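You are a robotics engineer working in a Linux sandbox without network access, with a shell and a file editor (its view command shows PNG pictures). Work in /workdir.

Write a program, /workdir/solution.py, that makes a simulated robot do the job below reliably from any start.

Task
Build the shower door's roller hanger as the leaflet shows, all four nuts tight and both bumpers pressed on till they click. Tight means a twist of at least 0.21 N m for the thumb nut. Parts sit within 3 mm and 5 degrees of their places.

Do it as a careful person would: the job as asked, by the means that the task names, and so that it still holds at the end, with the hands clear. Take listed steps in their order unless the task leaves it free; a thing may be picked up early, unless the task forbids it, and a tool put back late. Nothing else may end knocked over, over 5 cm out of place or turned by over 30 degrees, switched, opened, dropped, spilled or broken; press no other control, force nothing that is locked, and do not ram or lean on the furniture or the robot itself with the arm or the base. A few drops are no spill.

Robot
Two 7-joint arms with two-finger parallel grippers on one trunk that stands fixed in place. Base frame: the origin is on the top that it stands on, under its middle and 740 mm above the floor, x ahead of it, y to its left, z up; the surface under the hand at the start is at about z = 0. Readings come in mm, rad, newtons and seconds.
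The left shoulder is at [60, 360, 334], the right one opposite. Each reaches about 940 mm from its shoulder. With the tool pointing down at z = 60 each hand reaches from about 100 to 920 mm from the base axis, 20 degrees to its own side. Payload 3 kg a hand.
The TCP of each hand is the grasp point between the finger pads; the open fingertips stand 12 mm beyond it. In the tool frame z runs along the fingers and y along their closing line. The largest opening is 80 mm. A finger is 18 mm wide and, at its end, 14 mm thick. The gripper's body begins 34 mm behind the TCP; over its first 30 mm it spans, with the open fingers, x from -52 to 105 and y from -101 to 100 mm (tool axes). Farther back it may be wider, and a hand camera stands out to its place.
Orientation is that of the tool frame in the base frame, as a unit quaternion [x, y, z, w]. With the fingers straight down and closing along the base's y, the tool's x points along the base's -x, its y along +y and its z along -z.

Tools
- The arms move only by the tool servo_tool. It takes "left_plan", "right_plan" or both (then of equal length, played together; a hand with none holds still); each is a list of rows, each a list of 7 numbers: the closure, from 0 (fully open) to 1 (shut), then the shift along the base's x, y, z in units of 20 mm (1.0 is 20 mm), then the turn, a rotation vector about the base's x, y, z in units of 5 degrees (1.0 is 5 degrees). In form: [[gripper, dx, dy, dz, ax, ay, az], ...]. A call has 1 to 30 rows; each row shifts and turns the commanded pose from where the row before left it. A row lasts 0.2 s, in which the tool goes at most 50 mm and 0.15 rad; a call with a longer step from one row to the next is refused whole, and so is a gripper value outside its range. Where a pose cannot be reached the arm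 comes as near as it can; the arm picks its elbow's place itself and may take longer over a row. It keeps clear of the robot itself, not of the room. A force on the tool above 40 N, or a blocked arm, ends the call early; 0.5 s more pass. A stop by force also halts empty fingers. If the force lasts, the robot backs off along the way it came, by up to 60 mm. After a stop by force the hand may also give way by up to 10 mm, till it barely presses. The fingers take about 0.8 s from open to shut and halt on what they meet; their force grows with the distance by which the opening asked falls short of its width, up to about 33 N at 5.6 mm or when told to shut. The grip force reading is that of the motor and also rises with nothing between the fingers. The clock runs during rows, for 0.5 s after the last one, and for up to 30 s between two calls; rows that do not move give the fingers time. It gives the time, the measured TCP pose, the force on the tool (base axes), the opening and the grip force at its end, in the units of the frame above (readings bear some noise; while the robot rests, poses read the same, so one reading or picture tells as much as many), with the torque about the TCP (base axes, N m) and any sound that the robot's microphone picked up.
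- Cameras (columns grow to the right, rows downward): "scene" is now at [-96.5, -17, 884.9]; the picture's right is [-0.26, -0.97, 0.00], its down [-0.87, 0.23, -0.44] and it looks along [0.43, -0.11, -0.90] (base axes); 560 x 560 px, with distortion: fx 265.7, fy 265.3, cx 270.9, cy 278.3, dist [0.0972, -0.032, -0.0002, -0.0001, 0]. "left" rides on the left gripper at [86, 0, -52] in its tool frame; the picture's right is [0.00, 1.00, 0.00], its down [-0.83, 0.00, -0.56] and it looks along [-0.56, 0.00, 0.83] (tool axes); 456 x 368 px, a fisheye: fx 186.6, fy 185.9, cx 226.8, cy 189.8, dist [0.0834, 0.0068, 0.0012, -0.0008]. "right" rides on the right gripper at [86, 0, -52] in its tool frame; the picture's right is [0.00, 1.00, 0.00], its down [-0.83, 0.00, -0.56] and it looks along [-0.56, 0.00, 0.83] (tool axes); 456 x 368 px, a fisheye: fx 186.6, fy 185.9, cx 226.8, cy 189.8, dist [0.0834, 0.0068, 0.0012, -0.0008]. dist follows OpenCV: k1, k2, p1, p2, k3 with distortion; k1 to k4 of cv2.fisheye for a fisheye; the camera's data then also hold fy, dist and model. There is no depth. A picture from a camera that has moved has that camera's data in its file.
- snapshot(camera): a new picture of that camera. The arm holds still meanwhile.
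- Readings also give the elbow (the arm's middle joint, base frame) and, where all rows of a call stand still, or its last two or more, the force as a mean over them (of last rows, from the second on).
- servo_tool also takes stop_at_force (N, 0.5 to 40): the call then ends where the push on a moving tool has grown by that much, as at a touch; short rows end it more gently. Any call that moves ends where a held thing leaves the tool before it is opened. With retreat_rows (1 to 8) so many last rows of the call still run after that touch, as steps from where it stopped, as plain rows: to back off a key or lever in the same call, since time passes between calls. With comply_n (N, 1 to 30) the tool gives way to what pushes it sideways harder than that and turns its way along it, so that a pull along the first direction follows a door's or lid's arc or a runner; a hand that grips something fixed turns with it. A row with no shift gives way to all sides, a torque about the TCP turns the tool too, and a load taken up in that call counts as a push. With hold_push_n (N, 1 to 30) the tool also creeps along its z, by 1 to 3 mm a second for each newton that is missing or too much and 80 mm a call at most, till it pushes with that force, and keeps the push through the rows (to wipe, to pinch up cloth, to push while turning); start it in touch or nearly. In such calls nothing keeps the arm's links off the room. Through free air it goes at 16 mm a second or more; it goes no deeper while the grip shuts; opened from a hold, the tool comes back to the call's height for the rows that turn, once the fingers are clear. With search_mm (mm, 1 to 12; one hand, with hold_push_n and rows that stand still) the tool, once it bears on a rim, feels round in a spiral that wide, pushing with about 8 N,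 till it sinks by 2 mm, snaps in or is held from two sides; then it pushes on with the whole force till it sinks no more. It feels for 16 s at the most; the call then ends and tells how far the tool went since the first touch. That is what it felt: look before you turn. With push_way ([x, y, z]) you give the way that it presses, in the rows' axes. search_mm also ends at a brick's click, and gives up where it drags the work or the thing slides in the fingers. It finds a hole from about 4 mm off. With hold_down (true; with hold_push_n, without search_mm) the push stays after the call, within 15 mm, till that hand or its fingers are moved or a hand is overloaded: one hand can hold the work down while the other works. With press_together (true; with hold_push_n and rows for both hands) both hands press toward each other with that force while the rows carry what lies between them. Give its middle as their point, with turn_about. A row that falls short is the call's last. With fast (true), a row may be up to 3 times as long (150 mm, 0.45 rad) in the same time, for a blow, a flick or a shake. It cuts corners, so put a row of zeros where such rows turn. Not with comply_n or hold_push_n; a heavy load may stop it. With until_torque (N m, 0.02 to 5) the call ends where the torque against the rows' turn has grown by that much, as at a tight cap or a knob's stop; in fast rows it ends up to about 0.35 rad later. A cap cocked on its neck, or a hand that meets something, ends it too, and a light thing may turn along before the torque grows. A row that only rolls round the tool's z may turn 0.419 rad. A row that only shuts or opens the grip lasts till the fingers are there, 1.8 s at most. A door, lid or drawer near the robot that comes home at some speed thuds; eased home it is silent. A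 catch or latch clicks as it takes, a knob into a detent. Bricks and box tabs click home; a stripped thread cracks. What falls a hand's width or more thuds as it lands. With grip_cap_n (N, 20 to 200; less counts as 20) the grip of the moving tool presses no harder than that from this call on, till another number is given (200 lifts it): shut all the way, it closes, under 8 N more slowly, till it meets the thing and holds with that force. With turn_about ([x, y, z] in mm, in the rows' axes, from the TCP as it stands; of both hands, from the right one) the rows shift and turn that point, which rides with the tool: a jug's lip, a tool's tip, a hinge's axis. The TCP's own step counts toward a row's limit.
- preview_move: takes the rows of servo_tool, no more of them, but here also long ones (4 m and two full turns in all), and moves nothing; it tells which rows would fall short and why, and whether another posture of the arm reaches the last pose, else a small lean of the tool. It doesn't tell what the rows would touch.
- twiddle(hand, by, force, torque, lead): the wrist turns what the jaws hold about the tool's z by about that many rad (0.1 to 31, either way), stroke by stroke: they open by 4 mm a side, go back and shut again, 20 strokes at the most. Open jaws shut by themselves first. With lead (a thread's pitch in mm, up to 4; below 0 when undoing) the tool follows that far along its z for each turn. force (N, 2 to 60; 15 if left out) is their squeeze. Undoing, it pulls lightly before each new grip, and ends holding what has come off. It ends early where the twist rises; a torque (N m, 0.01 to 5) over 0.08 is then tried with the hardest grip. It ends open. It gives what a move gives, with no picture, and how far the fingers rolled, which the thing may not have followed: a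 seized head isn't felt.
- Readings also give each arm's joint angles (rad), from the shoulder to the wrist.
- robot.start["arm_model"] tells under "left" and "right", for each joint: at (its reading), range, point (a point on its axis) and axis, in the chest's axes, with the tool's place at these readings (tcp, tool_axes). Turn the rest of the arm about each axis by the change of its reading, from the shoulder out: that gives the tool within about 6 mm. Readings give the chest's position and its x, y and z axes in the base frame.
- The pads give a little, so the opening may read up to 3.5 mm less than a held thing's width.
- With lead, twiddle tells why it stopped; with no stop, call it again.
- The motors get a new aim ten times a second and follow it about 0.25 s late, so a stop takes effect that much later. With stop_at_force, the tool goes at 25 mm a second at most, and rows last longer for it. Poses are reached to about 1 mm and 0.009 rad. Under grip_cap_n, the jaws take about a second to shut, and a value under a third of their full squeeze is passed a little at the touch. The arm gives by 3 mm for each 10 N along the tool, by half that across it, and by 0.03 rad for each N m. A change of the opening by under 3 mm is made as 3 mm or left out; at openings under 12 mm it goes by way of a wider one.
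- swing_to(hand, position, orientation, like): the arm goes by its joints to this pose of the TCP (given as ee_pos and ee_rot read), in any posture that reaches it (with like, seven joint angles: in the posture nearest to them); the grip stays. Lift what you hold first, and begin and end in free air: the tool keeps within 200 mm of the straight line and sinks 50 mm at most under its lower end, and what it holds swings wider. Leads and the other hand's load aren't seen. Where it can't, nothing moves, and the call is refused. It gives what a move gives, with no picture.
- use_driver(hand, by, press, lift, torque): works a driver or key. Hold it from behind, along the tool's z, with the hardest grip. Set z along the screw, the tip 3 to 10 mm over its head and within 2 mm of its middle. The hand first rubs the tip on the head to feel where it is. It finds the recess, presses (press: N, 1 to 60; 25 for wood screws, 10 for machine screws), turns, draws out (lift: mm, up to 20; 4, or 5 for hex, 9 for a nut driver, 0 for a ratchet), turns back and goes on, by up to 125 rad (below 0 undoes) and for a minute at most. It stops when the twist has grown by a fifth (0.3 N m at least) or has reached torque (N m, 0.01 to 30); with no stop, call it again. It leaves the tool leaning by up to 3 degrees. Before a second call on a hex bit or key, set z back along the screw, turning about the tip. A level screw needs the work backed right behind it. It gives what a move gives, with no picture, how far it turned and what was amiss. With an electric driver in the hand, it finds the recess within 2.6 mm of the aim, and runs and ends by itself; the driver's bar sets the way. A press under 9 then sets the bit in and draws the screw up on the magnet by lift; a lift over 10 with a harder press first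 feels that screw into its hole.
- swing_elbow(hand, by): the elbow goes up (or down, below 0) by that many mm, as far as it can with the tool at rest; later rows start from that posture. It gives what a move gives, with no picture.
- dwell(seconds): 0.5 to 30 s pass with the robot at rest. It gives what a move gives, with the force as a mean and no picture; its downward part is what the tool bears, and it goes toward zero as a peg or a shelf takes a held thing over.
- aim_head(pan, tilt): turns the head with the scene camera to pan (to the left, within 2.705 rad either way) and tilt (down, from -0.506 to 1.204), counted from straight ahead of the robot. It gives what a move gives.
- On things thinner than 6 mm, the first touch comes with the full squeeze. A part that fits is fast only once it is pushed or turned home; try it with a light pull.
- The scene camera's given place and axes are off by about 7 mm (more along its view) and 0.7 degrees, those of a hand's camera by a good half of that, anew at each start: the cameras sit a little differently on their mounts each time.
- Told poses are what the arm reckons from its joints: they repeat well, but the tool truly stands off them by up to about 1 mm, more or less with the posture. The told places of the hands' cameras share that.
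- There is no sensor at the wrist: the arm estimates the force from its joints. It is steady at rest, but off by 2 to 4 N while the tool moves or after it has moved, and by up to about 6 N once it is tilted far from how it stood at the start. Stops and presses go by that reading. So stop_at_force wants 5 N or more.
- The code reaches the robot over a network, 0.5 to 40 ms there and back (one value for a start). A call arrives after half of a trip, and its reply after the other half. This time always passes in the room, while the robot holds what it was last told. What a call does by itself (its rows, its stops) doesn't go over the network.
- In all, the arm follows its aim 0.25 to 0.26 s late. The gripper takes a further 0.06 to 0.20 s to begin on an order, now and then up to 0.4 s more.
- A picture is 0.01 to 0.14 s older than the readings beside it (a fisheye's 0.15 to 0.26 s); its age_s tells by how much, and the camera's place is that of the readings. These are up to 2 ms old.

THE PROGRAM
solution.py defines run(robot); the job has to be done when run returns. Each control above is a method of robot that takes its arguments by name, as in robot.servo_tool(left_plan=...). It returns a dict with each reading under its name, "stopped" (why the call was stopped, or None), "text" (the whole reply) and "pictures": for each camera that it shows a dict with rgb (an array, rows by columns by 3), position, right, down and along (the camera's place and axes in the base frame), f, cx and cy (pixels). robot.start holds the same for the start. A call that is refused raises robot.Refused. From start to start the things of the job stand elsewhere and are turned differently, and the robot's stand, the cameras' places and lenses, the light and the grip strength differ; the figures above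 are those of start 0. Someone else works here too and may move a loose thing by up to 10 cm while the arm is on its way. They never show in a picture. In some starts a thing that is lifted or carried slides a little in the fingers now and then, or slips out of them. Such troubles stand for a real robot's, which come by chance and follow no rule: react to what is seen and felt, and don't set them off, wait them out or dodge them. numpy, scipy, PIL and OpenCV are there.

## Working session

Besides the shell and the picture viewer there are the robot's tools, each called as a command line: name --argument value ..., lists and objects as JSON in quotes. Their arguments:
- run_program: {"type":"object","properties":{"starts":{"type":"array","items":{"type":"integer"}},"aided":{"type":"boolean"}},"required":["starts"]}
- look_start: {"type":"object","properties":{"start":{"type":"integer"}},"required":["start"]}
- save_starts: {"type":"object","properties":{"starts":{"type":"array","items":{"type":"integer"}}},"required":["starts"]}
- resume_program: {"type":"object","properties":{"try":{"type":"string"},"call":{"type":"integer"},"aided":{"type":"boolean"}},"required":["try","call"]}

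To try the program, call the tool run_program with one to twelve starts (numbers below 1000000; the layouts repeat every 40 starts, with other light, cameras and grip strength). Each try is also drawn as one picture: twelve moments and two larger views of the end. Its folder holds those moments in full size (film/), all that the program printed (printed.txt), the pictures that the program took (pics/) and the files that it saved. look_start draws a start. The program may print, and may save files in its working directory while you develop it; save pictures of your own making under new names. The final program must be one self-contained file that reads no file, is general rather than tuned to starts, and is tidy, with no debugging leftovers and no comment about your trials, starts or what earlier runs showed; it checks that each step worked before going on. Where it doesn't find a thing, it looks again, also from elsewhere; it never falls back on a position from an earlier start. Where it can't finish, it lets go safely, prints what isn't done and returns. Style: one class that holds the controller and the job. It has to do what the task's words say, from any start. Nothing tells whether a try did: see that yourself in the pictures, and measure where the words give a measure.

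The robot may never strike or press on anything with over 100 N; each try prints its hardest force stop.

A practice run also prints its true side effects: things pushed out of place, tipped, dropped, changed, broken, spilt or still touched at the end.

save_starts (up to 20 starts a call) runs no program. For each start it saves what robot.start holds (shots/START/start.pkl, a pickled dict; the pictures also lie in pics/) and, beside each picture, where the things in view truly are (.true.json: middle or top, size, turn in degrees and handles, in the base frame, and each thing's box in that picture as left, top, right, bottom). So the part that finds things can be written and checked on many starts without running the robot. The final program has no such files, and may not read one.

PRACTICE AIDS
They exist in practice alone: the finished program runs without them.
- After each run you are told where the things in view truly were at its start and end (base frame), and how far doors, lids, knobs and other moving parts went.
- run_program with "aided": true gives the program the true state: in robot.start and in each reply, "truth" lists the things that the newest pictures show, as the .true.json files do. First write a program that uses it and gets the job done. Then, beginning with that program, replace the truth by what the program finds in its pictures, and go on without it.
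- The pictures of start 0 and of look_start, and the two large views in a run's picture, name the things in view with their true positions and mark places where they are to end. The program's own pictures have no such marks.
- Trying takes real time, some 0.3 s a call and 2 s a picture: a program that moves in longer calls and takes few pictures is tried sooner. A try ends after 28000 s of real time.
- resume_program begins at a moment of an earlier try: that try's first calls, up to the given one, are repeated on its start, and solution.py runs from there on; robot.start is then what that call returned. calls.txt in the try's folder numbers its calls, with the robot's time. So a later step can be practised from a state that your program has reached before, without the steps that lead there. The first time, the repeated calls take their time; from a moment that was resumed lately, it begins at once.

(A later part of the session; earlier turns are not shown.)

```bash
cd /workdir; cat src/a0_head.py src/b0_motion.py src/c0_plan.py
```

```text
"""Builds the shower door's roller hanger: bushes, rollers, washers and nuts on the axle studs;
gasket, sleeves, clamp bar and nuts on the clamp studs; a bumper on each pin.

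Lengths are in mm and angles in rad. A tool pose is (x, y, z, yaw, lean): the fingers close along
a level line that yaw turns about the vertical, and lean tips the tool about that line (above 0:
the hand camera goes up). Yaw is not wrapped, so it also tells how far the wrist is wound.
"""
from itertools import chain, islice, product
from types import SimpleNamespace

import cv2
import numpy as np
from scipy.optimize import least_squares
from scipy.spatial.transform import Rotation

DEG = np.pi / 180
TAU = 2 * np.pi
UP = np.array([0.0, 0.0, 1.0])
HANDS = ("left", "right")
OTHER = {"left": "right", "right": "left"}
CAMERA_AT = np.array([86.0, 0.0, -52.0])
CAMERA_LOOKS = np.array([-0.559, 0.0, 0.829])

PLATE = SimpleNamespace(half=(56.0, 120.0), corner=14.5, top=8.0, under=3.5)
LEAFLET = SimpleNamespace(half=(97.0, 210.0), top=266.0, foot=9.0, slope=58.4 * DEG)
LEVEL = np.eye(3)[:2]
UPSIDE_DOWN = np.diag([-1.0, 1.0, -1.0])
LEANS = np.array([-32, -25, -12, 0, 15, 30, 42, 50]) * DEG
STEEP_LEANS = np.array([-32, -25, 42, 50, 55]) * DEG
# Bearing (degrees outward), distance from the shoulder and height, in the order of preference.
PARK_PLACES = ((90, 480, 300), (65, 480, 300), (0, 300, 620), (-30, 300, 620), (-60, 300, 620))
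TRAVEL_Z = 90.0
LOOK_BACK = 45.0
PITCH = 1.25
THREAD = 15.0
TIGHT = 0.24
SEEN_SEATED = 4.5


class Mishap(Exception):
    """A step went wrong and may be tried again."""


# ---------------------------------------------------------------------- geometry

def unit(v):
    return v / np.maximum(np.linalg.norm(v, axis=-1, keepdims=True), 1e-9)


def wrap(angle, period=TAU):
    return (angle + period / 2) % period - period / 2


def heading(yaw):
    return np.array([np.cos(yaw), np.sin(yaw), 0.0])


def turned(yaw):
    return Rotation.from_rotvec(yaw * UP).as_matrix()


def tipped(angle):
    return Rotation.from_rotvec([0, angle, 0]).as_matrix()


def tool_axes(poses):
    """The tool's axes, as the columns of a matrix, for one pose or many."""
    poses = np.asarray(poses, float)
    cy, sy, cl, sl = np.cos(poses[..., 3]), np.sin(poses[..., 3]), np.cos(poses[..., 4]), np.sin(poses[..., 4])
    x = np.stack([-cy * cl, -sy * cl, sl], -1)
    y = np.stack([-sy, cy, 0 * cy], -1)
    return np.stack([x, y, np.cross(x, y)], -1)


def shifted(poses, offset):
    poses = np.array(poses, float)
    poses[..., :3] += offset
    return poses


def backed(poses, distance):
    return shifted(poses, -tool_axes(poses)[..., 2] * np.asarray(distance)[..., None])


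def raised(poses, height):
    """Backed along the fingers till the TCP is at least that high."""
    poses = np.asarray(poses, float)
    return backed(poses, np.maximum(height - poses[..., 2], 0) / np.cos(poses[..., 4]))


def prism(place, yaw, half, radius, top, bottom=0.0):
    """An upright obstacle: a rectangle of these half sizes, grown by the radius. Nothing passes under it."""
    return np.array([place[0], place[1], yaw, half[0], half[1], radius, bottom, top], float)


def prism_distance(points, prisms):
    """From each point to each prism; the prisms' index comes last."""
    x, y, yaw, half_x, half_y, radius, _, top = np.asarray(prisms, float).reshape(-1, 8).T
    dx, dy = points[..., :1] - x, points[..., 1:2] - y
    along = np.maximum(np.abs(dx * np.cos(yaw) + dy * np.sin(yaw)) - half_x, 0)
    across = np.maximum(np.abs(dy * np.cos(yaw) - dx * np.sin(yaw)) - half_y, 0)
    side, above = np.hypot(along, across) - radius, points[..., 2:] - top
    return np.hypot(np.maximum(side, 0), np.maximum(above, 0)) + np.minimum(np.maximum(side, above), 0)


def hand_spheres(opening):
    """Spheres (x, y, z, radius) in the tool frame that fill the fingers, hand, camera and wrist."""
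    pad = opening / 2
    half = [(x, pad + y, 9, 3) for x in (-6, 0, 6) for y in (3, 11)]
    half += [(0, pad + 9, -1, 9), (0, pad + 12, -13, 11), (0, pad + 15, -25, 12)]
    half += [(x, y, -50, 16) for x in (-10, 10) for y in (14, 38, 62, 85)]
    half += [(0, y, -80, 29) for y in (15, 45, 73)]
    half += [(-44, y, z, 9) for y in (7, 22) for z in (-54, -80)]
    whole = half + [(x, -y, z, r) for x, y, z, r in half]
    whole += [(92, 0, -64, 19), (60, 0, -82, 9), (45, 45, -135, 28)]
    whole += [(0, 0, -145, 46), (0, 0, -190, 48), (0, 0, -235, 50)]
    return np.array(whole, float)


def lowest_tcp(lean):
    """The TCP's height above a surface that the fingertips just clear."""
    return 13.2 * np.cos(lean) + 9.8 * np.abs(np.sin(lean))


def by_fingertips(poses):
    """The poses that bring the lowest of the shut fingertips to where these poses have the TCP."""
    poses = np.asarray(poses, float)
    return shifted(backed(poses, 12), 9 * np.sign(poses[..., 4:]) * tool_axes(poses)[..., 0])


def hand_side(poses):
    """The level direction from the fingertips to a leaning hand."""
    return np.sign(poses[:, 4:]) * np.c_[np.cos(poses[:, 3]), np.sin(poses[:, 3]), np.zeros(len(poses))]


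class HangerBuilder:
    """The controller and the job."""

    def __init__(self, robot):
        self.robot = robot
        self.reading = dict(robot.start)
        self.chest = np.array(robot.start["chest position"], float)
        self.arm = {hand: SimpleNamespace(**{key: np.array(value) for key, value in model.items()})
                    for hand, model in robot.start["arm_model"].items()}
        self.closure = dict.fromkeys(HANDS, 0.0)
        self.camera_error = {camera: np.zeros(7) for camera in (*HANDS, "scene")}
        self.table_colour = {}
        self.park_poses = {}
        self.parked_spheres = {}
        self.plate = np.zeros(4)
        self.to_wall = None
        self.leaflet = None
        self.leaflet_score = 0.0
        self.things = []
        self.laid_nuts = []
        self.stands = []
        self.astray = set()
        self.bare_spots = set()
        self.tried = {hand: [] for hand in HANDS}
        self.ways_back = {hand: [] for hand in HANDS}
        self.done = []
        self.begun = None
        self.seat_hands = HANDS
        self.seat_lean = 0.0
        self.held = None
        self.last_seen = {}
        self.knocks = 0
        self.random = np.random.default_rng(0)

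    # ------------------------------------------------------------------ readings and rows

    def call(self, control, **arguments):
        reply = getattr(self.robot, control)(**arguments)
        self.reading.update(reply)
        held = self.held
        if held and (self.opening(held.hand) < held.least or "left the tool" in (reply["stopped"] or "")):
            self.held = None
            self.lose(held.kind, self.pose(held.hand)[:3])
            raise Mishap(f"the {held.kind.name} slipped out of the fingers")
        return reply

    def joints(self, hand):
        return np.array(self.reading[hand + "_joint angles"], float)

    def opening(self, hand):
        return float(self.reading[hand + "_gripper_width"])

    def axes(self, hand):
        return Rotation.from_quat(self.reading[hand + "_ee_rot"]).as_matrix()

    def pose(self, hand):
        axes, q = self.axes(hand), self.joints(hand)
        wound = self.sense(hand) * (q[0] + q[2] - q[4] * np.cos(q[5]) - q[6])
        yaw = wound + wrap(np.arctan2(-axes[0, 1], axes[1, 1]) - wound)
        return np.array([*self.reading[hand + "_ee_pos"], yaw, np.arctan2(axes[2, 0], -axes[2, 2])])

    def row(self, hand, shift=(0, 0, 0), turn=(0, 0, 0)):
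        return [self.closure[hand], *(float(v) / 20 for v in shift), *(float(v) / (5 * DEG) for v in turn)]

    def rows_through(self, hand, poses, start=None):
        """Rows to these poses from the measured pose, or from the pose given as the start."""
        place, axes = (self.pose(hand)[:3], self.axes(hand)) if start is None else (start[:3], tool_axes(start))
        turns = Rotation.from_matrix(np.concatenate([axes[None], tool_axes(poses)]))
        return [self.row(hand, shift, turn) for shift, turn in
                zip(np.diff(np.vstack([place, poses[:, :3]]), axis=0), (turns[1:] * turns[:-1].inv()).as_rotvec())]

    def play(self, hand, rows, **options):
        """Plays the rows; a few at a time, with an eye on the elbow, if that could reach the wall."""
        near_wall = self.leaflet is not None and self.wall_distance(self.shoulder(hand)) < 400
        cramped = near_wall and len(rows) > 1 and not options
        count = 3 if cramped else 30
        for first in range(0, len(rows), count):
            reply = self.call("servo_tool", **{hand + "_plan": rows[first:first + count]}, **options)
            if reply["stopped"]:
                break
            if cramped:
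                self.mind_elbow(hand)
        return reply

    def mind_elbow(self, hand):
        """Brings the elbow back on top if it has drifted toward the wall."""
        postures = np.vstack([self.joints(hand), self.posture(hand, self.pose(hand)[None])[0]])
        centres, radii = self.arm_spheres(hand, postures)
        gap, gap_on_top = (self.room_distance(centres) - radii)[:, 3:].min(1)
        if gap < min(110, gap_on_top - 25):
            self.call("swing_elbow", hand=hand, by=200)

    def path(self, hand, stops, step, turn, start=None):
        """Poses from stop to stop; long legs arc round the shoulder instead of cutting by it."""
        centre = self.shoulder(hand)[:2]
        start = self.pose(hand) if start is None else start
        poses = []
        for stop in stops:
            ends = np.array([start, stop], float)
            radius = np.linalg.norm(ends[:, :2] - centre, axis=1)
            bearing = np.arctan2(ends[:, 1] - centre[1], ends[:, 0] - centre[0])
            length = np.linalg.norm(ends[1, :3] - ends[0, :3])
            arcs = np.linalg.norm(ends[1, :2] - ends[0, :2]) > 120
            if arcs:
                length = np.linalg.norm([np.ptp(radius), np.ptp(bearing) * radius.max(), np.ptp(ends[:, 2])])
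            count = int(max(1, np.ceil(length / step), np.ceil(np.linalg.norm(ends[1, 3:] - ends[0, 3:]) / turn)))
            leg = np.linspace(*ends, count + 1)[1:]
            if arcs:
                radius, bearing = np.linspace(*radius, count + 1)[1:], np.linspace(*bearing, count + 1)[1:]
                leg[:, :2] = centre + radius[:, None] * np.c_[np.cos(bearing), np.sin(bearing)]
            poses.append(leg)
            start = ends[1]
        return np.vstack(poses)

    def glide(self, hand, *stops, step=45.0, still=0, **options):
        """Goes through the stops. A tool that stands crooked is straightened over as many rows as that takes."""
        first, *rest = self.rows_through(hand, self.path(hand, stops, step, 0.13))
        parts = 1 + int(np.linalg.norm(first[4:]) * 5 * DEG / 0.148)
        rows = [[first[0], *(value / parts for value in first[1:])]] * parts + rest
        return self.play(hand, rows + [self.row(hand)] * still, **options)

    def set_opening(self, hand, opening):
        self.closure[hand] = float(np.clip(1 - opening / 80, 0, 1))

    def grip(self, hand, opening, **options):
        self.set_opening(hand, opening)
        return self.play(hand, [self.row(hand)], **options)

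    # ------------------------------------------------------------------ kinematics and clearance

    def shoulder(self, hand):
        return self.arm[hand].point[0] + self.chest

    def round_shoulder(self, hand, bearing, radius):
        return (self.shoulder(hand) + radius * heading(bearing))[:2]

    def sense(self, hand):
        return np.sign(self.arm[hand].axis[0][2])

    def bearing(self, hand, places):
        offset = np.asarray(places, float)[..., :2] - self.shoulder(hand)[:2]
        return np.arctan2(offset[..., 1], offset[..., 0])

    def forward(self, hand, q):
        """For many postures: points on the joints' axes, those axes, the TCP and the tool's axes."""
        arm = self.arm[hand]
        turn, shift = np.tile(np.eye(3), (len(q), 1, 1)), np.tile(self.chest, (len(q), 1))
        points, axes = [], []
        for point, axis, angle in zip(arm.point, unit(arm.axis), (q - arm.at).T):
            points.append(turn @ point + shift)
            axes.append(turn @ axis)
            turn = turn @ Rotation.from_rotvec(angle[:, None] * axis).as_matrix()
            shift = points[-1] - turn @ point
        return np.stack(points, 1), np.stack(axes, 1), turn @ arm.tcp + shift, turn @ arm.tool_axes.T

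    def posture(self, hand, poses):
        """Joint angles with the elbow on top, and how far they stay from their limits (below 0: out of reach)."""
        axes, sense = tool_axes(poses), self.sense(hand)
        bearing = self.bearing(hand, poses[:, :3] - 200 * axes[..., 2])
        q = np.tile([0, 0.4, 0, 2.1, 0, 0.5, 0], (len(poses), 1))
        q[:, 0], q[:, 6] = sense * bearing, sense * (bearing - poses[:, 3])
        for pull in [0.2] * 8 + [0.0] * 6:
            points, spins, tcp, now = self.forward(hand, q)
            turn = Rotation.from_matrix(axes @ now.transpose(0, 2, 1)).as_rotvec()
            error = np.hstack([(poses[:, :3] - tcp) / 300, turn])
            jacobian = np.concatenate([np.cross(spins, tcp[:, None] - points) / 300, spins], 2)
            untwist = -pull * q * [0, 0, 1, 0, 1, 0, 0]
            left = error - np.einsum("njk,nj->nk", jacobian, untwist)
            normal = jacobian.transpose(0, 2, 1) @ jacobian + 2e-3 * np.eye(6)
            change = untwist + (jacobian @ np.linalg.solve(normal, left[..., None]))[..., 0]
            q += change / np.maximum(1, np.abs(change).max(1, keepdims=True) / 0.5)
        low, high = self.arm[hand].range.T
        slack = np.minimum(q - low, high - q)
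        slack[:, 3] = np.minimum(slack[:, 3], q[:, 3] - 0.65)
        return q, np.where(np.linalg.norm(error, axis=1) < 0.01, slack.min(1), -1.0)

    def arm_spheres(self, hand, q):
        """Spheres that fill the upper arm (the first seven) and the forearm, for many postures."""
        points, axes, _, _ = self.forward(hand, q)
        shoulder, upper, elbow, wrist = (points[:, i] for i in (1, 2, 3, 4))
        fore = elbow + (wrist - elbow) - axes[:, 4] * np.sum((wrist - elbow) * axes[:, 4], -1, keepdims=True)
        centres = [shoulder + side * axes[:, 1] for side in (-70, 0, 70)]
        centres += [shoulder + share * (upper - shoulder) for share in (0.25, 0.5, 0.75, 1.0)]
        centres += [elbow + side * axes[:, 3] for side in (-55, 55)]
        centres += [fore + share * (wrist - fore) for share in (0.0, 0.25, 0.5, 0.75, 1.0)]
        centres += [wrist + side * axes[:, 5] for side in (-55, 55)]
        return np.stack(centres, 1), np.array([60.0] * 14 + [48.0] * 2)

    def robot_prisms(self):
        """The robot's fixed parts as they are, and the core of them from which it keeps its arms 25 mm away."""
        body = [prism((0, 0), 0, (0, 0), 50, 45), prism((10, 0), 0, (40, 20), 5, 110),
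                prism((-20, 0), 0, (10, 0), 22, 900)]
< truncated lines 328-337 >
...in(-1)

    def leaflet_distance(self, points):
        x, y, yaw = self.leaflet
        foot = np.array([x, y, LEAFLET.foot])
        outline = prism(foot + LEAFLET.half[0] * heading(yaw), yaw, LEAFLET.half, 0, LEAFLET.top)
        normal = np.cos(LEAFLET.slope) * UP - np.sin(LEAFLET.slope) * heading(yaw)
        return np.maximum(prism_distance(points, outline)[..., 0], (points - foot) @ normal)

    def wall_distance(self, points):
        """A wall may stand right behind the leaflet."""
        return 2 * LEAFLET.half[0] - (points[..., :2] - self.leaflet[:2]) @ self.to_wall

    def room_distance(self, points):
        return np.minimum(self.leaflet_distance(points), self.wall_distance(points))

    def clearance(self, hand, poses, opening, prisms=()):
        """For each pose: the joints' slack and the gaps to the robot itself, to the room and to table and things."""
        q, slack = self.posture(hand, poses)
        spheres = hand_spheres(opening)
        load = spheres_of(self.held) if self.held and self.held.hand == hand and self.held.kind.length else spheres[:0]
        spheres = np.vstack([load, spheres])
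        centres = poses[:, None, :3] + spheres[:, :3] @ tool_axes(poses).transpose(0, 2, 1)
        arm, arm_radii = self.arm_spheres(hand, q)
        moving, radii = np.concatenate([centres, arm[:, 7:]], 1), np.r_[spheres[:, 3], arm_radii[7:]]
        fingers = np.r_[spheres[:, 2] > -30, np.zeros(len(arm_radii) - 7, bool)]
        slimmer = np.r_[np.where(spheres[:, 2] > -30, 4.5, 0) + np.where(spheres[:, 2] < -100, 3, 0),
                        np.full(len(arm_radii) - 7, 18)]
        body, core = (prism_distance(moving, parts).min(-1) for parts in self.robot_prisms())
        to_robot = np.minimum(body - 3, core + slimmer - 25)
        if OTHER[hand] in self.parked_spheres:
            parked = self.parked_spheres[OTHER[hand]]
            apart = np.linalg.norm(moving[:, :, None] - parked[:, :3], axis=-1) - parked[:, 3]
            to_robot = np.minimum(to_robot, apart.min(-1) - 25)
        to_own = np.linalg.norm(centres[:, :, None] - arm[:, None, :7], axis=-1).min(-1) - 72 - spheres[:, 3]
        to_things = np.minimum(prism_distance(moving, prisms).min(-1, initial=999),
                               np.where(fingers, 999, moving[..., 2]))
        leaflet, wall = ((distance(moving) - radii).min(1) for distance in (self.leaflet_distance, self.wall_distance))
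        return SimpleNamespace(slack=slack, robot=np.minimum((to_robot - radii).min(1), to_own.min(1)),
                               leaflet=leaflet, wall=wall, room=np.minimum(leaflet, wall),
                               things=(to_things - radii)[:, len(load):].min(1))

    # ------------------------------------------------------------------ choosing poses and ways

    def easy_yaw(self, hand, places):
        """The yaw at which the wrist is in the middle of its range."""
        return self.bearing(hand, places) - self.sense(hand) * self.arm[hand].range[6].mean()

    def poses_at(self, hand, place, yaws, leans):
        """All these yaws with all these leans, the wrist wound as little as can be."""
        yaws, leans = (grid.ravel() for grid in np.meshgrid(yaws, leans))
        easy = self.easy_yaw(hand, place)
        return np.c_[np.tile(place, (len(yaws), 1)), easy + wrap(yaws - easy), leans]

    def on_plate(self, point):
        return self.plate[:3] + turned(self.plate[3]) @ point

    def seated(self, seat):
        """The part as it is to sit."""
        return make_thing(seat.kind, self.on_plate(seat.middle), turned(self.plate[3] + TAU / 4))

    def plate_prism(self):
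        inner = np.array(PLATE.half) - PLATE.corner
        return prism(self.plate, self.plate[3], inner, PLATE.corner, PLATE.top, PLATE.under)

    def obstacles(self, around=None, without=None):
        """All that stands on the table, except this part, what it lies on or goes over and this kind's loose parts."""
        studs = [prism(self.on_plate([x, side * y, 0]), 0, (0, 0), 4, top, PLATE.top)
                 for x, y, top in (AXLE_STUD, CLAMP_STUD, PIN) for side in (1, -1)]
        parts = [thing for thing in self.things if thing.kind is not without]
        parts += [self.seated(seat) for seat in self.done]
        prisms = np.array([self.plate_prism(), *studs, *map(prism_of, parts), *self.stands])
        if around is None:
            return prisms
        return prisms[~beneath(around, prisms) & (np.linalg.norm(prisms[:, :2] - around.place[:2], axis=1) > 5)]

    def costs(self, hand, moves, opening, prisms, daring=0.0):
        """How awkward each move (a list of poses) is; infinite where it would touch something or is out of reach.
        Daring lets it come that much nearer to the robot, which then has the last word."""
        gaps = self.clearance(hand, moves.reshape(-1, 5), opening, prisms)
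        slack, robot, room, things = (gap.reshape(len(moves), -1).min(1)
                                      for gap in (gaps.slack, gaps.robot, gaps.room, gaps.things))
        cost = (np.maximum(0.4 - slack, 0) * 8 + np.maximum(45 - robot, 0) / 12 + np.maximum(10 - robot, 0) / 3
                + np.maximum(40 - room, 0) / 15 + np.maximum(12 - things, 0) / 4 + 0.6 * self.parked(hand)
                + 0.2 * np.abs(moves[:, 0, 3] - self.easy_yaw(hand, moves[:, 0])))
        return np.where((slack > 0.04) & (robot > -daring) & (room > 8) & (things > 1.5), cost, np.inf)

    def options(self, hand, moves, opening, prisms, extra=0.0, daring=0.0, thing=None):
        """The moves that can be made. Those like one that was tried for this step before cost more."""
        costs = self.costs(hand, moves, opening, prisms, daring) + extra
        for pose, penalty in self.tried[hand]:
            costs += penalty * np.all(np.abs(moves[:, -1] - pose) < [20, 20, 20, 0.4, 0.15], 1)
        return [SimpleNamespace(hand=hand, stops=stops, opening=opening, cost=cost, thing=thing)
                for stops, cost in zip(moves, costs) if np.isfinite(cost)]

    def routes(self, hand, goal, opening, winding):
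        """Ways from the present pose to the goal that keep clear of things, the simplest first."""
        start, prisms = self.pose(hand), self.obstacles()

        def gaps(poses):
            gaps = self.clearance(hand, poses, opening, prisms)
            return np.c_[100 * gaps.slack, gaps.robot, gaps.leaflet, gaps.wall, gaps.things]

        limits = np.minimum([5, 0, 20, 20, 8], gaps(np.array([start, goal])).min(0) - 3)

        def clear_part(start, stops):
            """The poses of a way as far as it is clear, and whether that is all of it."""
            poses = self.path(hand, stops, 30, 0.2, start)
            clear = np.logical_and.accumulate(np.all(gaps(poses) >= limits, 1))
            return poses[clear], clear[-1]

        detours = self.winding_ways(hand, start, goal, clear_part) if winding else ()
        for stops in chain(self.plain_ways(hand, start, goal), detours):
            if clear_part(start, stops)[1]:
                yield stops

    def plain_ways(self, hand, start, goal):
        if np.linalg.norm(goal[:2] - start[:2]) < 30 and np.abs(goal[3:] - start[3:]).max() < 0.3:
            yield [goal]
        for height in (TRAVEL_Z, 170, 280):
            yield [raised(start, height), raised(goal, height), goal]
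        for height in (130, 280, 400):
            for radius in (430, 310, 540):
                ring = [np.r_[self.round_shoulder(hand, self.bearing(hand, end), radius), height, end[3], end[4] / 2]
                        for end in (start, goal)]
                yield [raised(start, min(height, 280)), *ring, raised(goal, min(height, 280)), goal]
        drawn_in = [self.drawn_in(hand, end) for end in (start, goal)]
        for first, last in product((130, 280, 450), repeat=2):
            yield [raised(start, first), *drawn_in, raised(goal, last), goal]

    def drawn_in(self, hand, place):
        """The pose on the bearing of this place in which the arm is folded up enough to pass the head's mast."""
        bearing = self.bearing(hand, place)
        return np.r_[self.round_shoulder(hand, bearing, 230), 450, bearing, 0]

    def winding_ways(self, hand, start, goal, clear_part):
        """Ways found by growing a tree of clear legs at random from each end till the two trees meet."""
        def grow(tree, target):
            branch = min(tree, key=lambda branch: np.linalg.norm((branch[-1] - target) * [1, 1, 1, 120, 200]))
            poses, reached = clear_part(branch[-1], [target])
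            tree += [branch + [pose] for pose in poses[-1:]]
            return len(poses), reached

        trees = None
        for turn in range(500):
            trees = trees or [[[end], [end, raised(end, TRAVEL_Z)]] for end in (start, goal)]
            tree, other = trees[turn % 2], trees[1 - turn % 2]
            target = tree[self.random.integers(len(tree))][-1]
            if self.random.random() < 0.2:
                target = self.drawn_in(hand, target)
            else:
                target = target + self.random.normal(size=5) * [130, 130, 110, 0.6, 0.35]
                target[2], target[4] = np.clip(target[2], TRAVEL_Z, 600), np.clip(target[4], LEANS[0], LEANS[-1])
            if grow(tree, target)[0] and grow(other, tree[-1][-1])[1]:
                way, stops, trees = trees[0][-1] + trees[1][-1][-2::-1], [], None
                while len(way) > 1:
                    way = way[next((i for i in range(len(way) - 1, 1, -1) if clear_part(way[0], [way[i]])[1]), 1):]
                    stops.append(way[0])
                yield stops

    def objection(self, hand, stops):
        """What the robot itself has against following these stops from where it is, or None."""
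        for coarse in (1.0, 1.4, 2.0, 3.0):
            poses = self.path(hand, stops, 60 * coarse, 0.4 * coarse)
            if len(poses) <= 30:
                break
        try:
            text = self.robot.preview_move(**{hand + "_plan": self.rows_through(hand, poses)})["text"]
        except self.robot.Refused as refusal:
            return str(refusal)
        return text if "fall short" in text else None

    def arrived(self, hand, goal):
        error = self.pose(hand) - goal
        return np.linalg.norm(error[:3]) < 6 and np.abs(wrap(error[3:])).max() < 0.06

    def move(self, hand, *stops, **options):
        """A move through free air."""
        if self.glide(hand, *stops, **options)["stopped"]:
            self.knocks += 1
            raise Mishap(f"the {hand} arm was stopped on its way")
        return self.arrived(hand, stops[-1])

    def travel(self, hand, stops, opening, winding):
        """Goes to the first of the stops, if the arm can get there and on through the others."""
        for route in islice(self.routes(hand, stops[0], opening, winding), 6 if winding else 3):
            objection = self.objection(hand, [*route, *stops[1:]])
            if objection is None:
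                if not self.held:
                    self.set_opening(hand, opening)
                self.ways_back[hand].append(list(raised([*route[::-1], self.pose(hand)], TRAVEL_Z)))
                return self.move(hand, *route, step=25.0 if self.held else 45.0)
            if "no clear posture" in objection:
                break
        return False

    def approach(self, options):
        """Goes to the start of the best option that an arm can follow, and returns that option."""
        options = sorted(options, key=lambda option: option.cost)
        for winding, hand in product((False, True), dict.fromkeys(option.hand for option in options)):
            self.park(OTHER[hand])
            for fresh_posture in (False, True):
                if fresh_posture and not self.untwist(hand):
                    break
                for option in [option for option in options if option.hand == hand][:2 if winding else 10]:
                    self.tried[hand].append((option.stops[-1], 1.5))
                    if self.travel(hand, option.stops, option.opening, winding):
                        return option
        return None

    def untwist(self, hand):
        """The elbow drifts aside over many moves: brings it back on top if it has, and tells whether it had."""
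        if np.abs(self.joints(hand)[[2, 4]]).max() < 0.35 and self.parked(hand):
            return False
        self.park(hand, limit=0.35)
        return True

    def choose_park_poses(self):
        """For each arm a pose out of the other's way: out to its side, or high up if the wall is there."""
        for hand in HANDS:
            side = np.sign(self.shoulder(hand)[1])
            for bearing, radius, height in PARK_PLACES:
                pose = np.r_[self.round_shoulder(hand, side * bearing * DEG, radius), height, side * bearing * DEG, 0]
                if self.clearance(hand, pose[None], 80).room[0] > 60:
                    break
            centres, radii = self.arm_spheres(hand, self.posture(hand, pose[None])[0])
            self.park_poses[hand] = pose
            self.parked_spheres[hand] = np.vstack([np.c_[centres[0], radii], np.r_[pose[:3] + 90 * UP, 115]])

    def parked(self, hand):
        return np.linalg.norm(self.pose(hand)[:3] - self.park_poses[hand][:3]) < 30

    def park(self, hand, limit=1.0):
        """Takes the arm out of the other's way, and there gives it a fresh posture if it is twisted past the limit."""
        if not self.parked(hand):
            self.go_home(hand)
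        if np.abs(self.joints(hand)[[2, 4]]).max() > limit:
            self.swing_home(hand)
        self.ways_back[hand].clear()

    def go_home(self, hand):
        """Takes the arm to its park pose. If it finds no way there it lifts its elbow, then tries by its joints
        from higher up, and then goes back along the way it came to try again from there."""
        home = [self.park_poses[hand]]
        for way_back in [[], *self.ways_back[hand][::-1]]:
            if way_back:
                self.move(hand, *way_back, step=25.0)
            if self.travel(hand, home, self.opening(hand), winding=True):
                return
            self.call("swing_elbow", hand=hand, by=200)
            if self.travel(hand, home, self.opening(hand), winding=True):
                return
            self.move(hand, shifted(self.pose(hand), UP * max(0, 320 - self.pose(hand)[2])))
            if self.swing_home(hand):
                return
        raise Mishap(f"the {hand} arm finds no way back")

    def swing_home(self, hand):
        """Takes the arm to its park pose by its joints, elbow on top; tells whether the robot agreed to."""
        home = self.park_poses[hand]
        try:
            self.call("swing_to", hand=hand, position=home[:3].tolist(),
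                      orientation=Rotation.from_matrix(tool_axes(home)).as_quat().tolist(),
                      like=self.posture(hand, home[None])[0][0].tolist())
        except self.robot.Refused:
            return False
        return True
```

```bash
cd /workdir; cat src/d0_look.py
```

```text
    # ------------------------------------------------------------------ looking

    def view_of(self, camera, picture):
        blockers = [np.zeros((0, 4))]
        if camera in HANDS:
            spheres = hand_spheres(self.opening(camera))[:-6]
            blockers.append(np.c_[self.pose(camera)[:3] + spheres[:, :3] @ self.axes(camera).T, spheres[:, 3] + 2])
        view = remounted(make_view(picture, np.vstack(blockers)), self.camera_error[camera])
        view.camera, view.table = camera, self.table_colour.get(camera)
        return view

    def look(self, camera):
        self.call("dwell", seconds=0.5)
        return self.view_of(camera, self.robot.snapshot(camera=camera)["pictures"][camera])

    def look_from(self, hand, place):
        """A view straight down from this place of the hand's camera, or None if the hand cannot get there.
        The hand stays out of the nook behind the head's mast, where the arm may get stuck."""
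        poses = self.poses_at(hand, place, np.arange(24) * 15 * DEG, [20 * DEG])
        poses = shifted(poses, -tool_axes(poses) @ CAMERA_AT)
        opening = self.opening(hand) if self.held else 80
        in_nook = (poses[:, 0] < 0) & (poses[:, 1] * np.sign(self.shoulder(hand)[1]) < 130)
        extra = np.where(in_nook, np.inf, 0.3 * np.abs(poses[:, 3] - self.pose(hand)[3]))
        options = self.options(hand, poses[:, None], opening, self.obstacles(), extra)
        return self.look(hand) if self.approach(sorted(options, key=lambda option: option.cost)[:4]) else None

    def spot_plate(self, view, centre, reach):
        """Finds the dark plate roughly, anywhere round this centre. The parts that are on it hide some of it."""
        points, colours = top_view(view, centre, reach, 4, PLATE.top)
        dark = np.clip((view.table[0] - colours[..., 0]) / 0.35 - 1.3, -1, 1) * in_sight(view, points)
        boxes = [(0, 0, 56, 120, 0.5), (70, 0, 12, 120, -0.125), (-70, 0, 12, 120, -0.125),
                 (0, 134, 56, 12, -0.125), (0, -134, 56, 12, -0.125)]
        score, (x, y, yaw) = best_pattern(points, dark, boxes, self.plate[3] + np.arange(-90, 90, 3) * DEG)
        found = score > 0.7 - 0.025 * len(self.done)
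        if found:
            self.plate = np.array([x, y, 0, yaw])
        return found

    def spot_leaflet(self, view, trust=1.0):
        """Finds the lower edge of the pale leaflet beyond the plate, and keeps the best of all sightings."""
        points, colours = top_view(view, self.on_plate([220, 0, 0]), 400, 4, LEAFLET.foot)
        pale = np.clip((view.table[1] - colours[..., 1]) / 0.06 - 1, -1, 1) * in_sight(view, points)
        pale[(points - self.plate[:3]) @ heading(self.plate[3]) < 60] = 0
        boxes = [(12, 0, 12, 210, 0.3), (40, 0, 40, 210, 0.2), (-12, 0, 12, 210, -0.3),
                 (25, 230, 25, 15, -0.1), (25, -230, 25, 15, -0.1)]
        score, leaflet = best_pattern(points, pale, boxes, self.plate[3] + np.arange(-15, 16, 1.5) * DEG)
        if trust * score > self.leaflet_score and (score > 0.6 or self.leaflet is None):
            self.leaflet, self.leaflet_score = leaflet, trust * score

    def get_bearings(self):
        """Finds the plate and the leaflet with the head's camera."""
        picture = self.robot.start["pictures"]["scene"]
        for pan in (0.0, 0.5, -0.5, 0.0, None):
            view = self.view_of("scene", picture)
            view.table = np.median(top_view(view, (280, 0), 200, 4, 0)[1], (0, 1))
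            if self.spot_plate(view, (300, 0), 600):
                self.to_wall = heading(self.plate[3])[:2]
                return self.spot_leaflet(view, trust=0.7)
            if pan is None:
                raise Mishap("the hanger plate is not to be seen")
            for hand in HANDS:
                self.move(hand, shifted(self.pose(hand), [0, np.sign(self.shoulder(hand)[1]) * 60, 30]))
            self.call("aim_head", pan=pan, tilt=1.1)
            picture = self.robot.snapshot(camera="scene")["pictures"]["scene"]

    def calibration_options(self, hand, along, turn):
        """Poses that show the plate, best over this spot of its length and with the wrist turned so far."""
        side, options = np.sign(self.shoulder(hand)[1]), []
        for shift in product((0, 70), (0, -70 * side, -140 * side), (0, 70)):
            place = self.on_plate(np.add([0, side * along, 110], shift))
            poses = self.poses_at(hand, place, np.arange(24) * 15 * DEG, np.array([0, -25, 25]) * DEG)
            sight = unit(np.einsum("ni,nij->nj", self.plate[:3] - poses[:, :3], tool_axes(poses)) - CAMERA_AT)
            extra = (6 * np.abs(poses[:, 3] - self.easy_yaw(hand, place) - side * turn) + np.linalg.norm(shift) / 20
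                     + 8 * np.abs(poses[:, 4]) + 40 * np.maximum(np.arccos(sight @ CAMERA_LOOKS) - 35 * DEG, 0))
            options += self.options(hand, poses[:, None], 80, self.obstacles(), extra)
        return options

    def calibrate(self, hand):
        """Works out how the hand's camera really sits, from the plate's outline with the wrist turned three ways."""
        views = [self.look(hand) for along, turn in ((70, 1.8), (0, 0.5), (-70, -0.8))
                 if self.approach(self.calibration_options(hand, along, turn))]
        plate = None
        if len(views) > 1:
            border = self.plate[:3] + rim((96, 160), 40, 6)[0] @ turned(self.plate[3]).T
            self.table_colour[hand] = views[0].table = np.median(
                np.vstack([sample(view.colour, project(view, border))[in_sight(view, border)] for view in views]), 0)
            self.spot_plate(views[0], self.plate, 300)
            reaches = (20, 12, 6, 3, 2)
            plate, self.camera_error[hand] = fit_plate(views, self.plate, np.zeros(7), reaches, calibrate=True)
        if plate is None:
            raise Mishap(f"the {hand} hand's camera does not make out the plate")
        self.plate = plate

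    def measure_plate(self, view):
        """Measures the plate anew, since it is loose; tells whether it was near where it was thought to be."""
        hiding = [spheres_of(self.seated(seat)) for seat in self.done]
        if self.held:
            hiding.append(spheres_of(self.carried()))
        view = SimpleNamespace(**{**vars(view), "blockers": np.vstack([view.blockers, *hiding])})
        for reaches in ((4, 2), (18, 10, 5, 3, 2)):
            plate, _ = fit_plate([view], self.plate, self.camera_error[view.camera], reaches)
            if plate is not None:
                self.plate = plate
                return True
        return False

    def find_plate_again(self, hand):
        last_known = self.plate
        for offset in ([0, 0, 300], [-80, 80, 330], [-80, -80, 330]):
            view = self.look_from(hand, self.on_plate(offset))
            if view and self.spot_plate(view, last_known, 280) and self.measure_plate(view):
                return
            self.plate = last_known
        raise Mishap("the hanger plate is not to be seen")

    def ways_to_lie(self, kind):
        """How such a part may lie: its axes, the yaws to try and the height of its support (None: table or plate)."""
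        half_turn = np.arange(0, 360 if kind.one_way else 180, 15) * DEG
        if kind.length:
            ways = [(np.eye(3), np.arange(-3, 4) * DEG)]
        else:
            ways = [(np.eye(3), [0.0])] + [(UPSIDE_DOWN, [0.0])] * kind.one_way
            ways += [(kind.on_side, half_turn)] * (kind.height > 5)
        usual = [(*ways[-1 if kind is BUMPER else 0], kind.store)]
        return usual + [(*way, None) for way in ways] * (kind.name in self.astray)

    def parts_in(self, view, kind, centre, reach):
        """The loose parts of this kind that the view shows round this centre."""
        found = []
        taken = [prism_of(self.seated(seat)) for seat in self.done]
        for axes, yaws, floor in self.ways_to_lie(kind):
            height = half_height(kind, axes)
            for x, y, yaw in blobs(view, kind, centre, reach, (floor or 0) + 1.5 * height):
                on_plate = prism_distance(np.array([x, y, 0]), self.plate_prism())[0] < 0
                place = np.array([x, y, height + (PLATE.top * on_plate if floor is None else floor)])
                border = rim((90, 36), 20, 6)[0] @ turned(yaw).T if kind.length else circle(kind.radius + 14)[0]
                border = border + place * [1, 1, 0]
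                clear = bare(colours_at(view, border)) | (prism_distance(border, self.plate_prism())[:, 0] < 3)
                if (np.linalg.norm(place[:2] - centre[:2]) > reach or not in_sight(view, place[None])[0]
                        or on_plate and floor is not None or clear.mean() < (0.0 if floor else 0.55)
                        or self.room_distance(place) < 0 or self.body_distance(place) < 5):
                    continue
                thing = home_in(view, kind, place, turned(yaw) @ axes, LEVEL, 8 if len(yaws) == 1 else 6, UP, yaws)
                if self.credible(view, thing) and prism_distance(thing.place * [1, 1, 0], taken).min(initial=99) > 6:
                    found.append(thing)
        return found

    def least_score(self, thing):
        """How well a picture's edges must follow the part's. Brass mirrors the table; so does a nut on its edge,
        but beside other things so faint a match may be theirs."""
        kind = thing.kind
        if kind is NUT and not standing(thing):
            if prism_distance(thing.place * [1, 1, 0], self.obstacles(without=kind)[1:]).min() > 18:
                return 0.29
        return 0.3 if kind is BUSH else 0.44 if kind is WASHER else 0.37

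    def credible(self, view, thing):
        """Whether the colour and the hole bear out what the edges suggest; settles which end of a bumper is open."""
        kind = thing.kind
        depth, facing = hole_depth(view, thing)
        thing.distance = np.linalg.norm(thing.place - view.place)
        if kind.blind and abs(facing) > 0.3:
            thing.sure_of_ends = abs(facing) * 150 / thing.distance
            if (depth > 0.4) == (facing > 0):
                thing.axes = thing.axes @ UPSIDE_DOWN
        holed = depth > 0.3 or abs(facing) < 0.5 or kind not in (NUT, ROLLER, BAR) or not standing(thing)
        whole = in_sight(view, thing.place + kind.points @ thing.axes.T).mean() > 0.8
        return (thing.score > self.least_score(thing) and holed and whole
                and tinted(colours_at(view, skin(thing)), kind).mean() > (0.3 if kind is BUSH else 0.7))

    def update_map(self, view):
        """Brings the list of loose parts up to date with all that this view shows."""
        centre, reach = (view.place + self.pose(view.camera)[:3]) / 2, min(1.2 * view.place[2] + 60, 330)
        fresh = []
        for kind in KINDS:
            if self.wanted(kind):
                fresh += self.parts_in(view, kind, centre, reach)
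        for thing, laid in product(fresh, self.laid_nuts):
            if np.linalg.norm(thing.place - laid.place) < 40:
                thing.axes, thing.sure_of_ends = self.surer_ends(thing, laid)
        kept = []
        for thing in sorted(fresh, key=self.merit, reverse=True):
            rivals = [old for old in self.things if self.merit(old) > self.merit(thing)
                      and (old.kind is not thing.kind or standing(old) != standing(thing))]
            if not any(self.overlap(thing, other) for other in kept + rivals):
                kept.append(thing)
        for old in self.things:
            new = next((thing for thing in kept if self.overlap(thing, old)), None)
            if new is None:
                patch = skin(old)
                shown = in_sight(view, patch).all() and np.linalg.norm((old.place - centre)[:2]) < reach
                colours = colours_at(view, patch)
                if not (shown and bare(colours).mean() > 0.6 > tinted(colours, old.kind).mean()):
                    kept.append(old)
            elif old.askew or new.distance > 1.3 * old.distance and np.linalg.norm((new.place - old.place)[:2]) < 6:
                old.axes, old.sure_of_ends = self.surer_ends(old, new)
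                kept = [thing for thing in kept if thing is not new] + [old]
            else:
                new.axes, new.sure_of_ends = self.surer_ends(new, old)
        self.things = kept
        self.update_bare_spots(view)

    def update_bare_spots(self, view):
        """Notes where the table is bare, and where something unknown has since come to stand on it."""
        spots = np.round(top_view(view, np.round(view.place / 40) * 40, 200, 40, 0)[0].reshape(-1, 3))
        patches = spots[:, None] + np.vstack([circle(15)[0], circle(40)[0]])
        seen, clear = in_sight(view, patches), bare(colours_at(view, patches))
        steep = np.linalg.norm((patches - view.place)[..., :2], axis=-1) < 1.2 * view.place[2]
        unknown = seen & ~clear & steep & (prism_distance(patches, self.obstacles()).min(-1) > 25)
        self.bare_spots |= set(map(tuple, spots[(seen & clear).mean(1) > 0.9]))
        self.bare_spots -= set(map(tuple, spots[unknown.mean(1) > 0.15]))

    def surplus(self, thing):
        """Whether all parts of its kind are known to be elsewhere."""
        return sum(not self.overlap(other, thing) for other in self.loose(thing.kind)) >= self.wanted(thing.kind)

    def merit(self, thing):
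        """Of two readings of the same patch, the one with more merit is believed."""
        return thing.score + 0.01 * thing.kind.radius - 0.12 * self.surplus(thing)

    def seen_again(self, old, view):
        """The nearest part of this one's kind after a close look at it. Bare metal may mirror any colour, so the
        right edges in the right place are enough, unless something else fits about as well."""
        self.things = [thing for thing in self.things if thing is not old]
        self.update_map(view)
        by_edges = home_in(view, old.kind, old.place, old.axes, LEVEL, 5, UP, np.arange(-2, 3) * 4 * DEG)
        rivals = [thing for thing in self.things
                  if self.overlap(thing, old) and self.merit(thing) > self.merit(by_edges) - 0.08]
        if by_edges.score > 1.08 * self.least_score(by_edges) and not rivals:
            self.enter(by_edges)
        return min(self.loose(old.kind), key=lambda thing: np.linalg.norm(thing.place - old.place), default=None)

    @staticmethod
    def overlap(one, other):
        return min(prism_distance(a.place * [1, 1, 0], prism_of(b))[0] for a, b in ((one, other), (other, one))) < 4

    @staticmethod
    def surer_ends(thing, other):
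        """The part's axes, turned end for end if another sighting of it knows better which end is which."""
        agreement = thing.axes[:, 2] @ other.axes[:, 2]
        if (other.kind is not thing.kind or thing.kind is BUSH or other.sure_of_ends < thing.sure_of_ends
                or abs(agreement) < 0.7):
            return thing.axes, thing.sure_of_ends
        return thing.axes if agreement > 0 else thing.axes @ UPSIDE_DOWN, other.sure_of_ends

    def loose(self, kind):
        return [thing for thing in self.things if thing.kind is kind]

    def enter(self, thing):
        """Puts the part on the list in place of whatever was thought to lie there."""
        self.things = [other for other in self.things if not self.overlap(other, thing)] + [thing]

    def wanted(self, kind):
        """How many parts of this kind are neither on the plate nor in a hand."""
        return kind.count - sum(seat.kind is kind for seat in self.done) - bool(self.held and self.held.kind is kind)

    def missing(self, kind):
        return len(self.loose(kind)) < self.wanted(kind)

    def all_found(self):
        return not any(map(self.missing, KINDS))

    def survey(self, hand, centre, enough, height=260, own_side=False, looks=60):
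        """Looks down from one place after another, outward from the centre, till enough has been found."""
        x, y = np.mgrid[-160:700:40, -720:721:40]
        unseen = np.c_[x.ravel(), y.ravel(), np.zeros(x.size)]
        unseen = unseen[(self.room_distance(unseen) > 0) & (self.body_distance(unseen) > 0)]
        if own_side:
            unseen = unseen[unseen[:, 1] * np.sign(self.shoulder(hand)[1]) > -60]
        places = unseen[(unseen[:, 0] % 80 == 0) & (unseen[:, 1] % 80 == 0)] + UP * height
        places = places[(self.room_distance(places) > 60) & (self.body_distance(places) > 70)]
        while not enough() and len(places) and looks:
            worth = np.exp(-(np.linalg.norm(unseen[:, :2] - centre[:2], axis=1) / 350) ** 2) + 0.02
            gains = (np.linalg.norm(places[:, None, :2] - unseen[:, :2], axis=-1) < 0.75 * height) @ worth
            if gains.max() < (2.0 if own_side else 0.2):
                break
            place, places = places[gains.argmax()], np.delete(places, gains.argmax(), 0)
            view = self.look_from(hand, place)
            if view:
                looks -= 1
                self.spot_leaflet(view)
                self.update_map(view)
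                near = np.linalg.norm(unseen[:, :2] - view.place[:2], axis=1) < 0.9 * height
                unseen = unseen[~(near & in_sight(view, unseen[:, None] + circle(25)[0]).all(1))]

    def inspect(self, kind, centre, least=0.29):
        """Looks for a lost part from three sides of this place, since it may have come to lie askew."""
        prisms, views = self.obstacles(), []
        for bearing in self.random.uniform(0, TAU) + np.array([0, 120, 240, 60, 180, 300]) * DEG:
            place = np.r_[centre[:2], 190] + 80 * heading(bearing)
            view = len(views) < 3 and self.look_from(min(HANDS, key=self.parked), place)
            if view:
                views.append(view)
                self.update_map(view)
        if len(views) < 2:
            return
        places, axes = guesses(views, kind, centre, prisms, self.random)
        free = np.minimum(self.room_distance(places), self.body_distance(places)) > 15
        views = [left_over(view, kind, prisms) for view in views]
        found = fit_freely(views, kind, places[free], axes[free], prisms, self.random)
        seen_so = any(np.linalg.norm(thing.place - found.place) < 3.5
                      and abs(thing.axes[:, 2] @ found.axes[:, 2]) > 0.98 for thing in self.loose(kind))
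        if found.score > (least if self.missing(kind) else 0.35) and not seen_so:
            self.enter(found)

    def map_stands(self):
        """The block with the pegs under the washers, and the rest under the strips."""
        strips = self.loose(GASKET) + self.loose(BAR)
        for parts, half, top in ((self.loose(WASHER), (55, 20), 8), (strips, (60, 30), 12)):
            if len(parts) == 2:
                x, y, _ = parts[0].place - parts[1].place
                self.stands.append(prism((parts[0].place + parts[1].place) / 2, np.arctan2(y, x), half, 0, top))
        self.stands += [prism(thing.place, 0, (0, 0), 8.5, WASHER.store, 8) for thing in self.loose(WASHER)]
```

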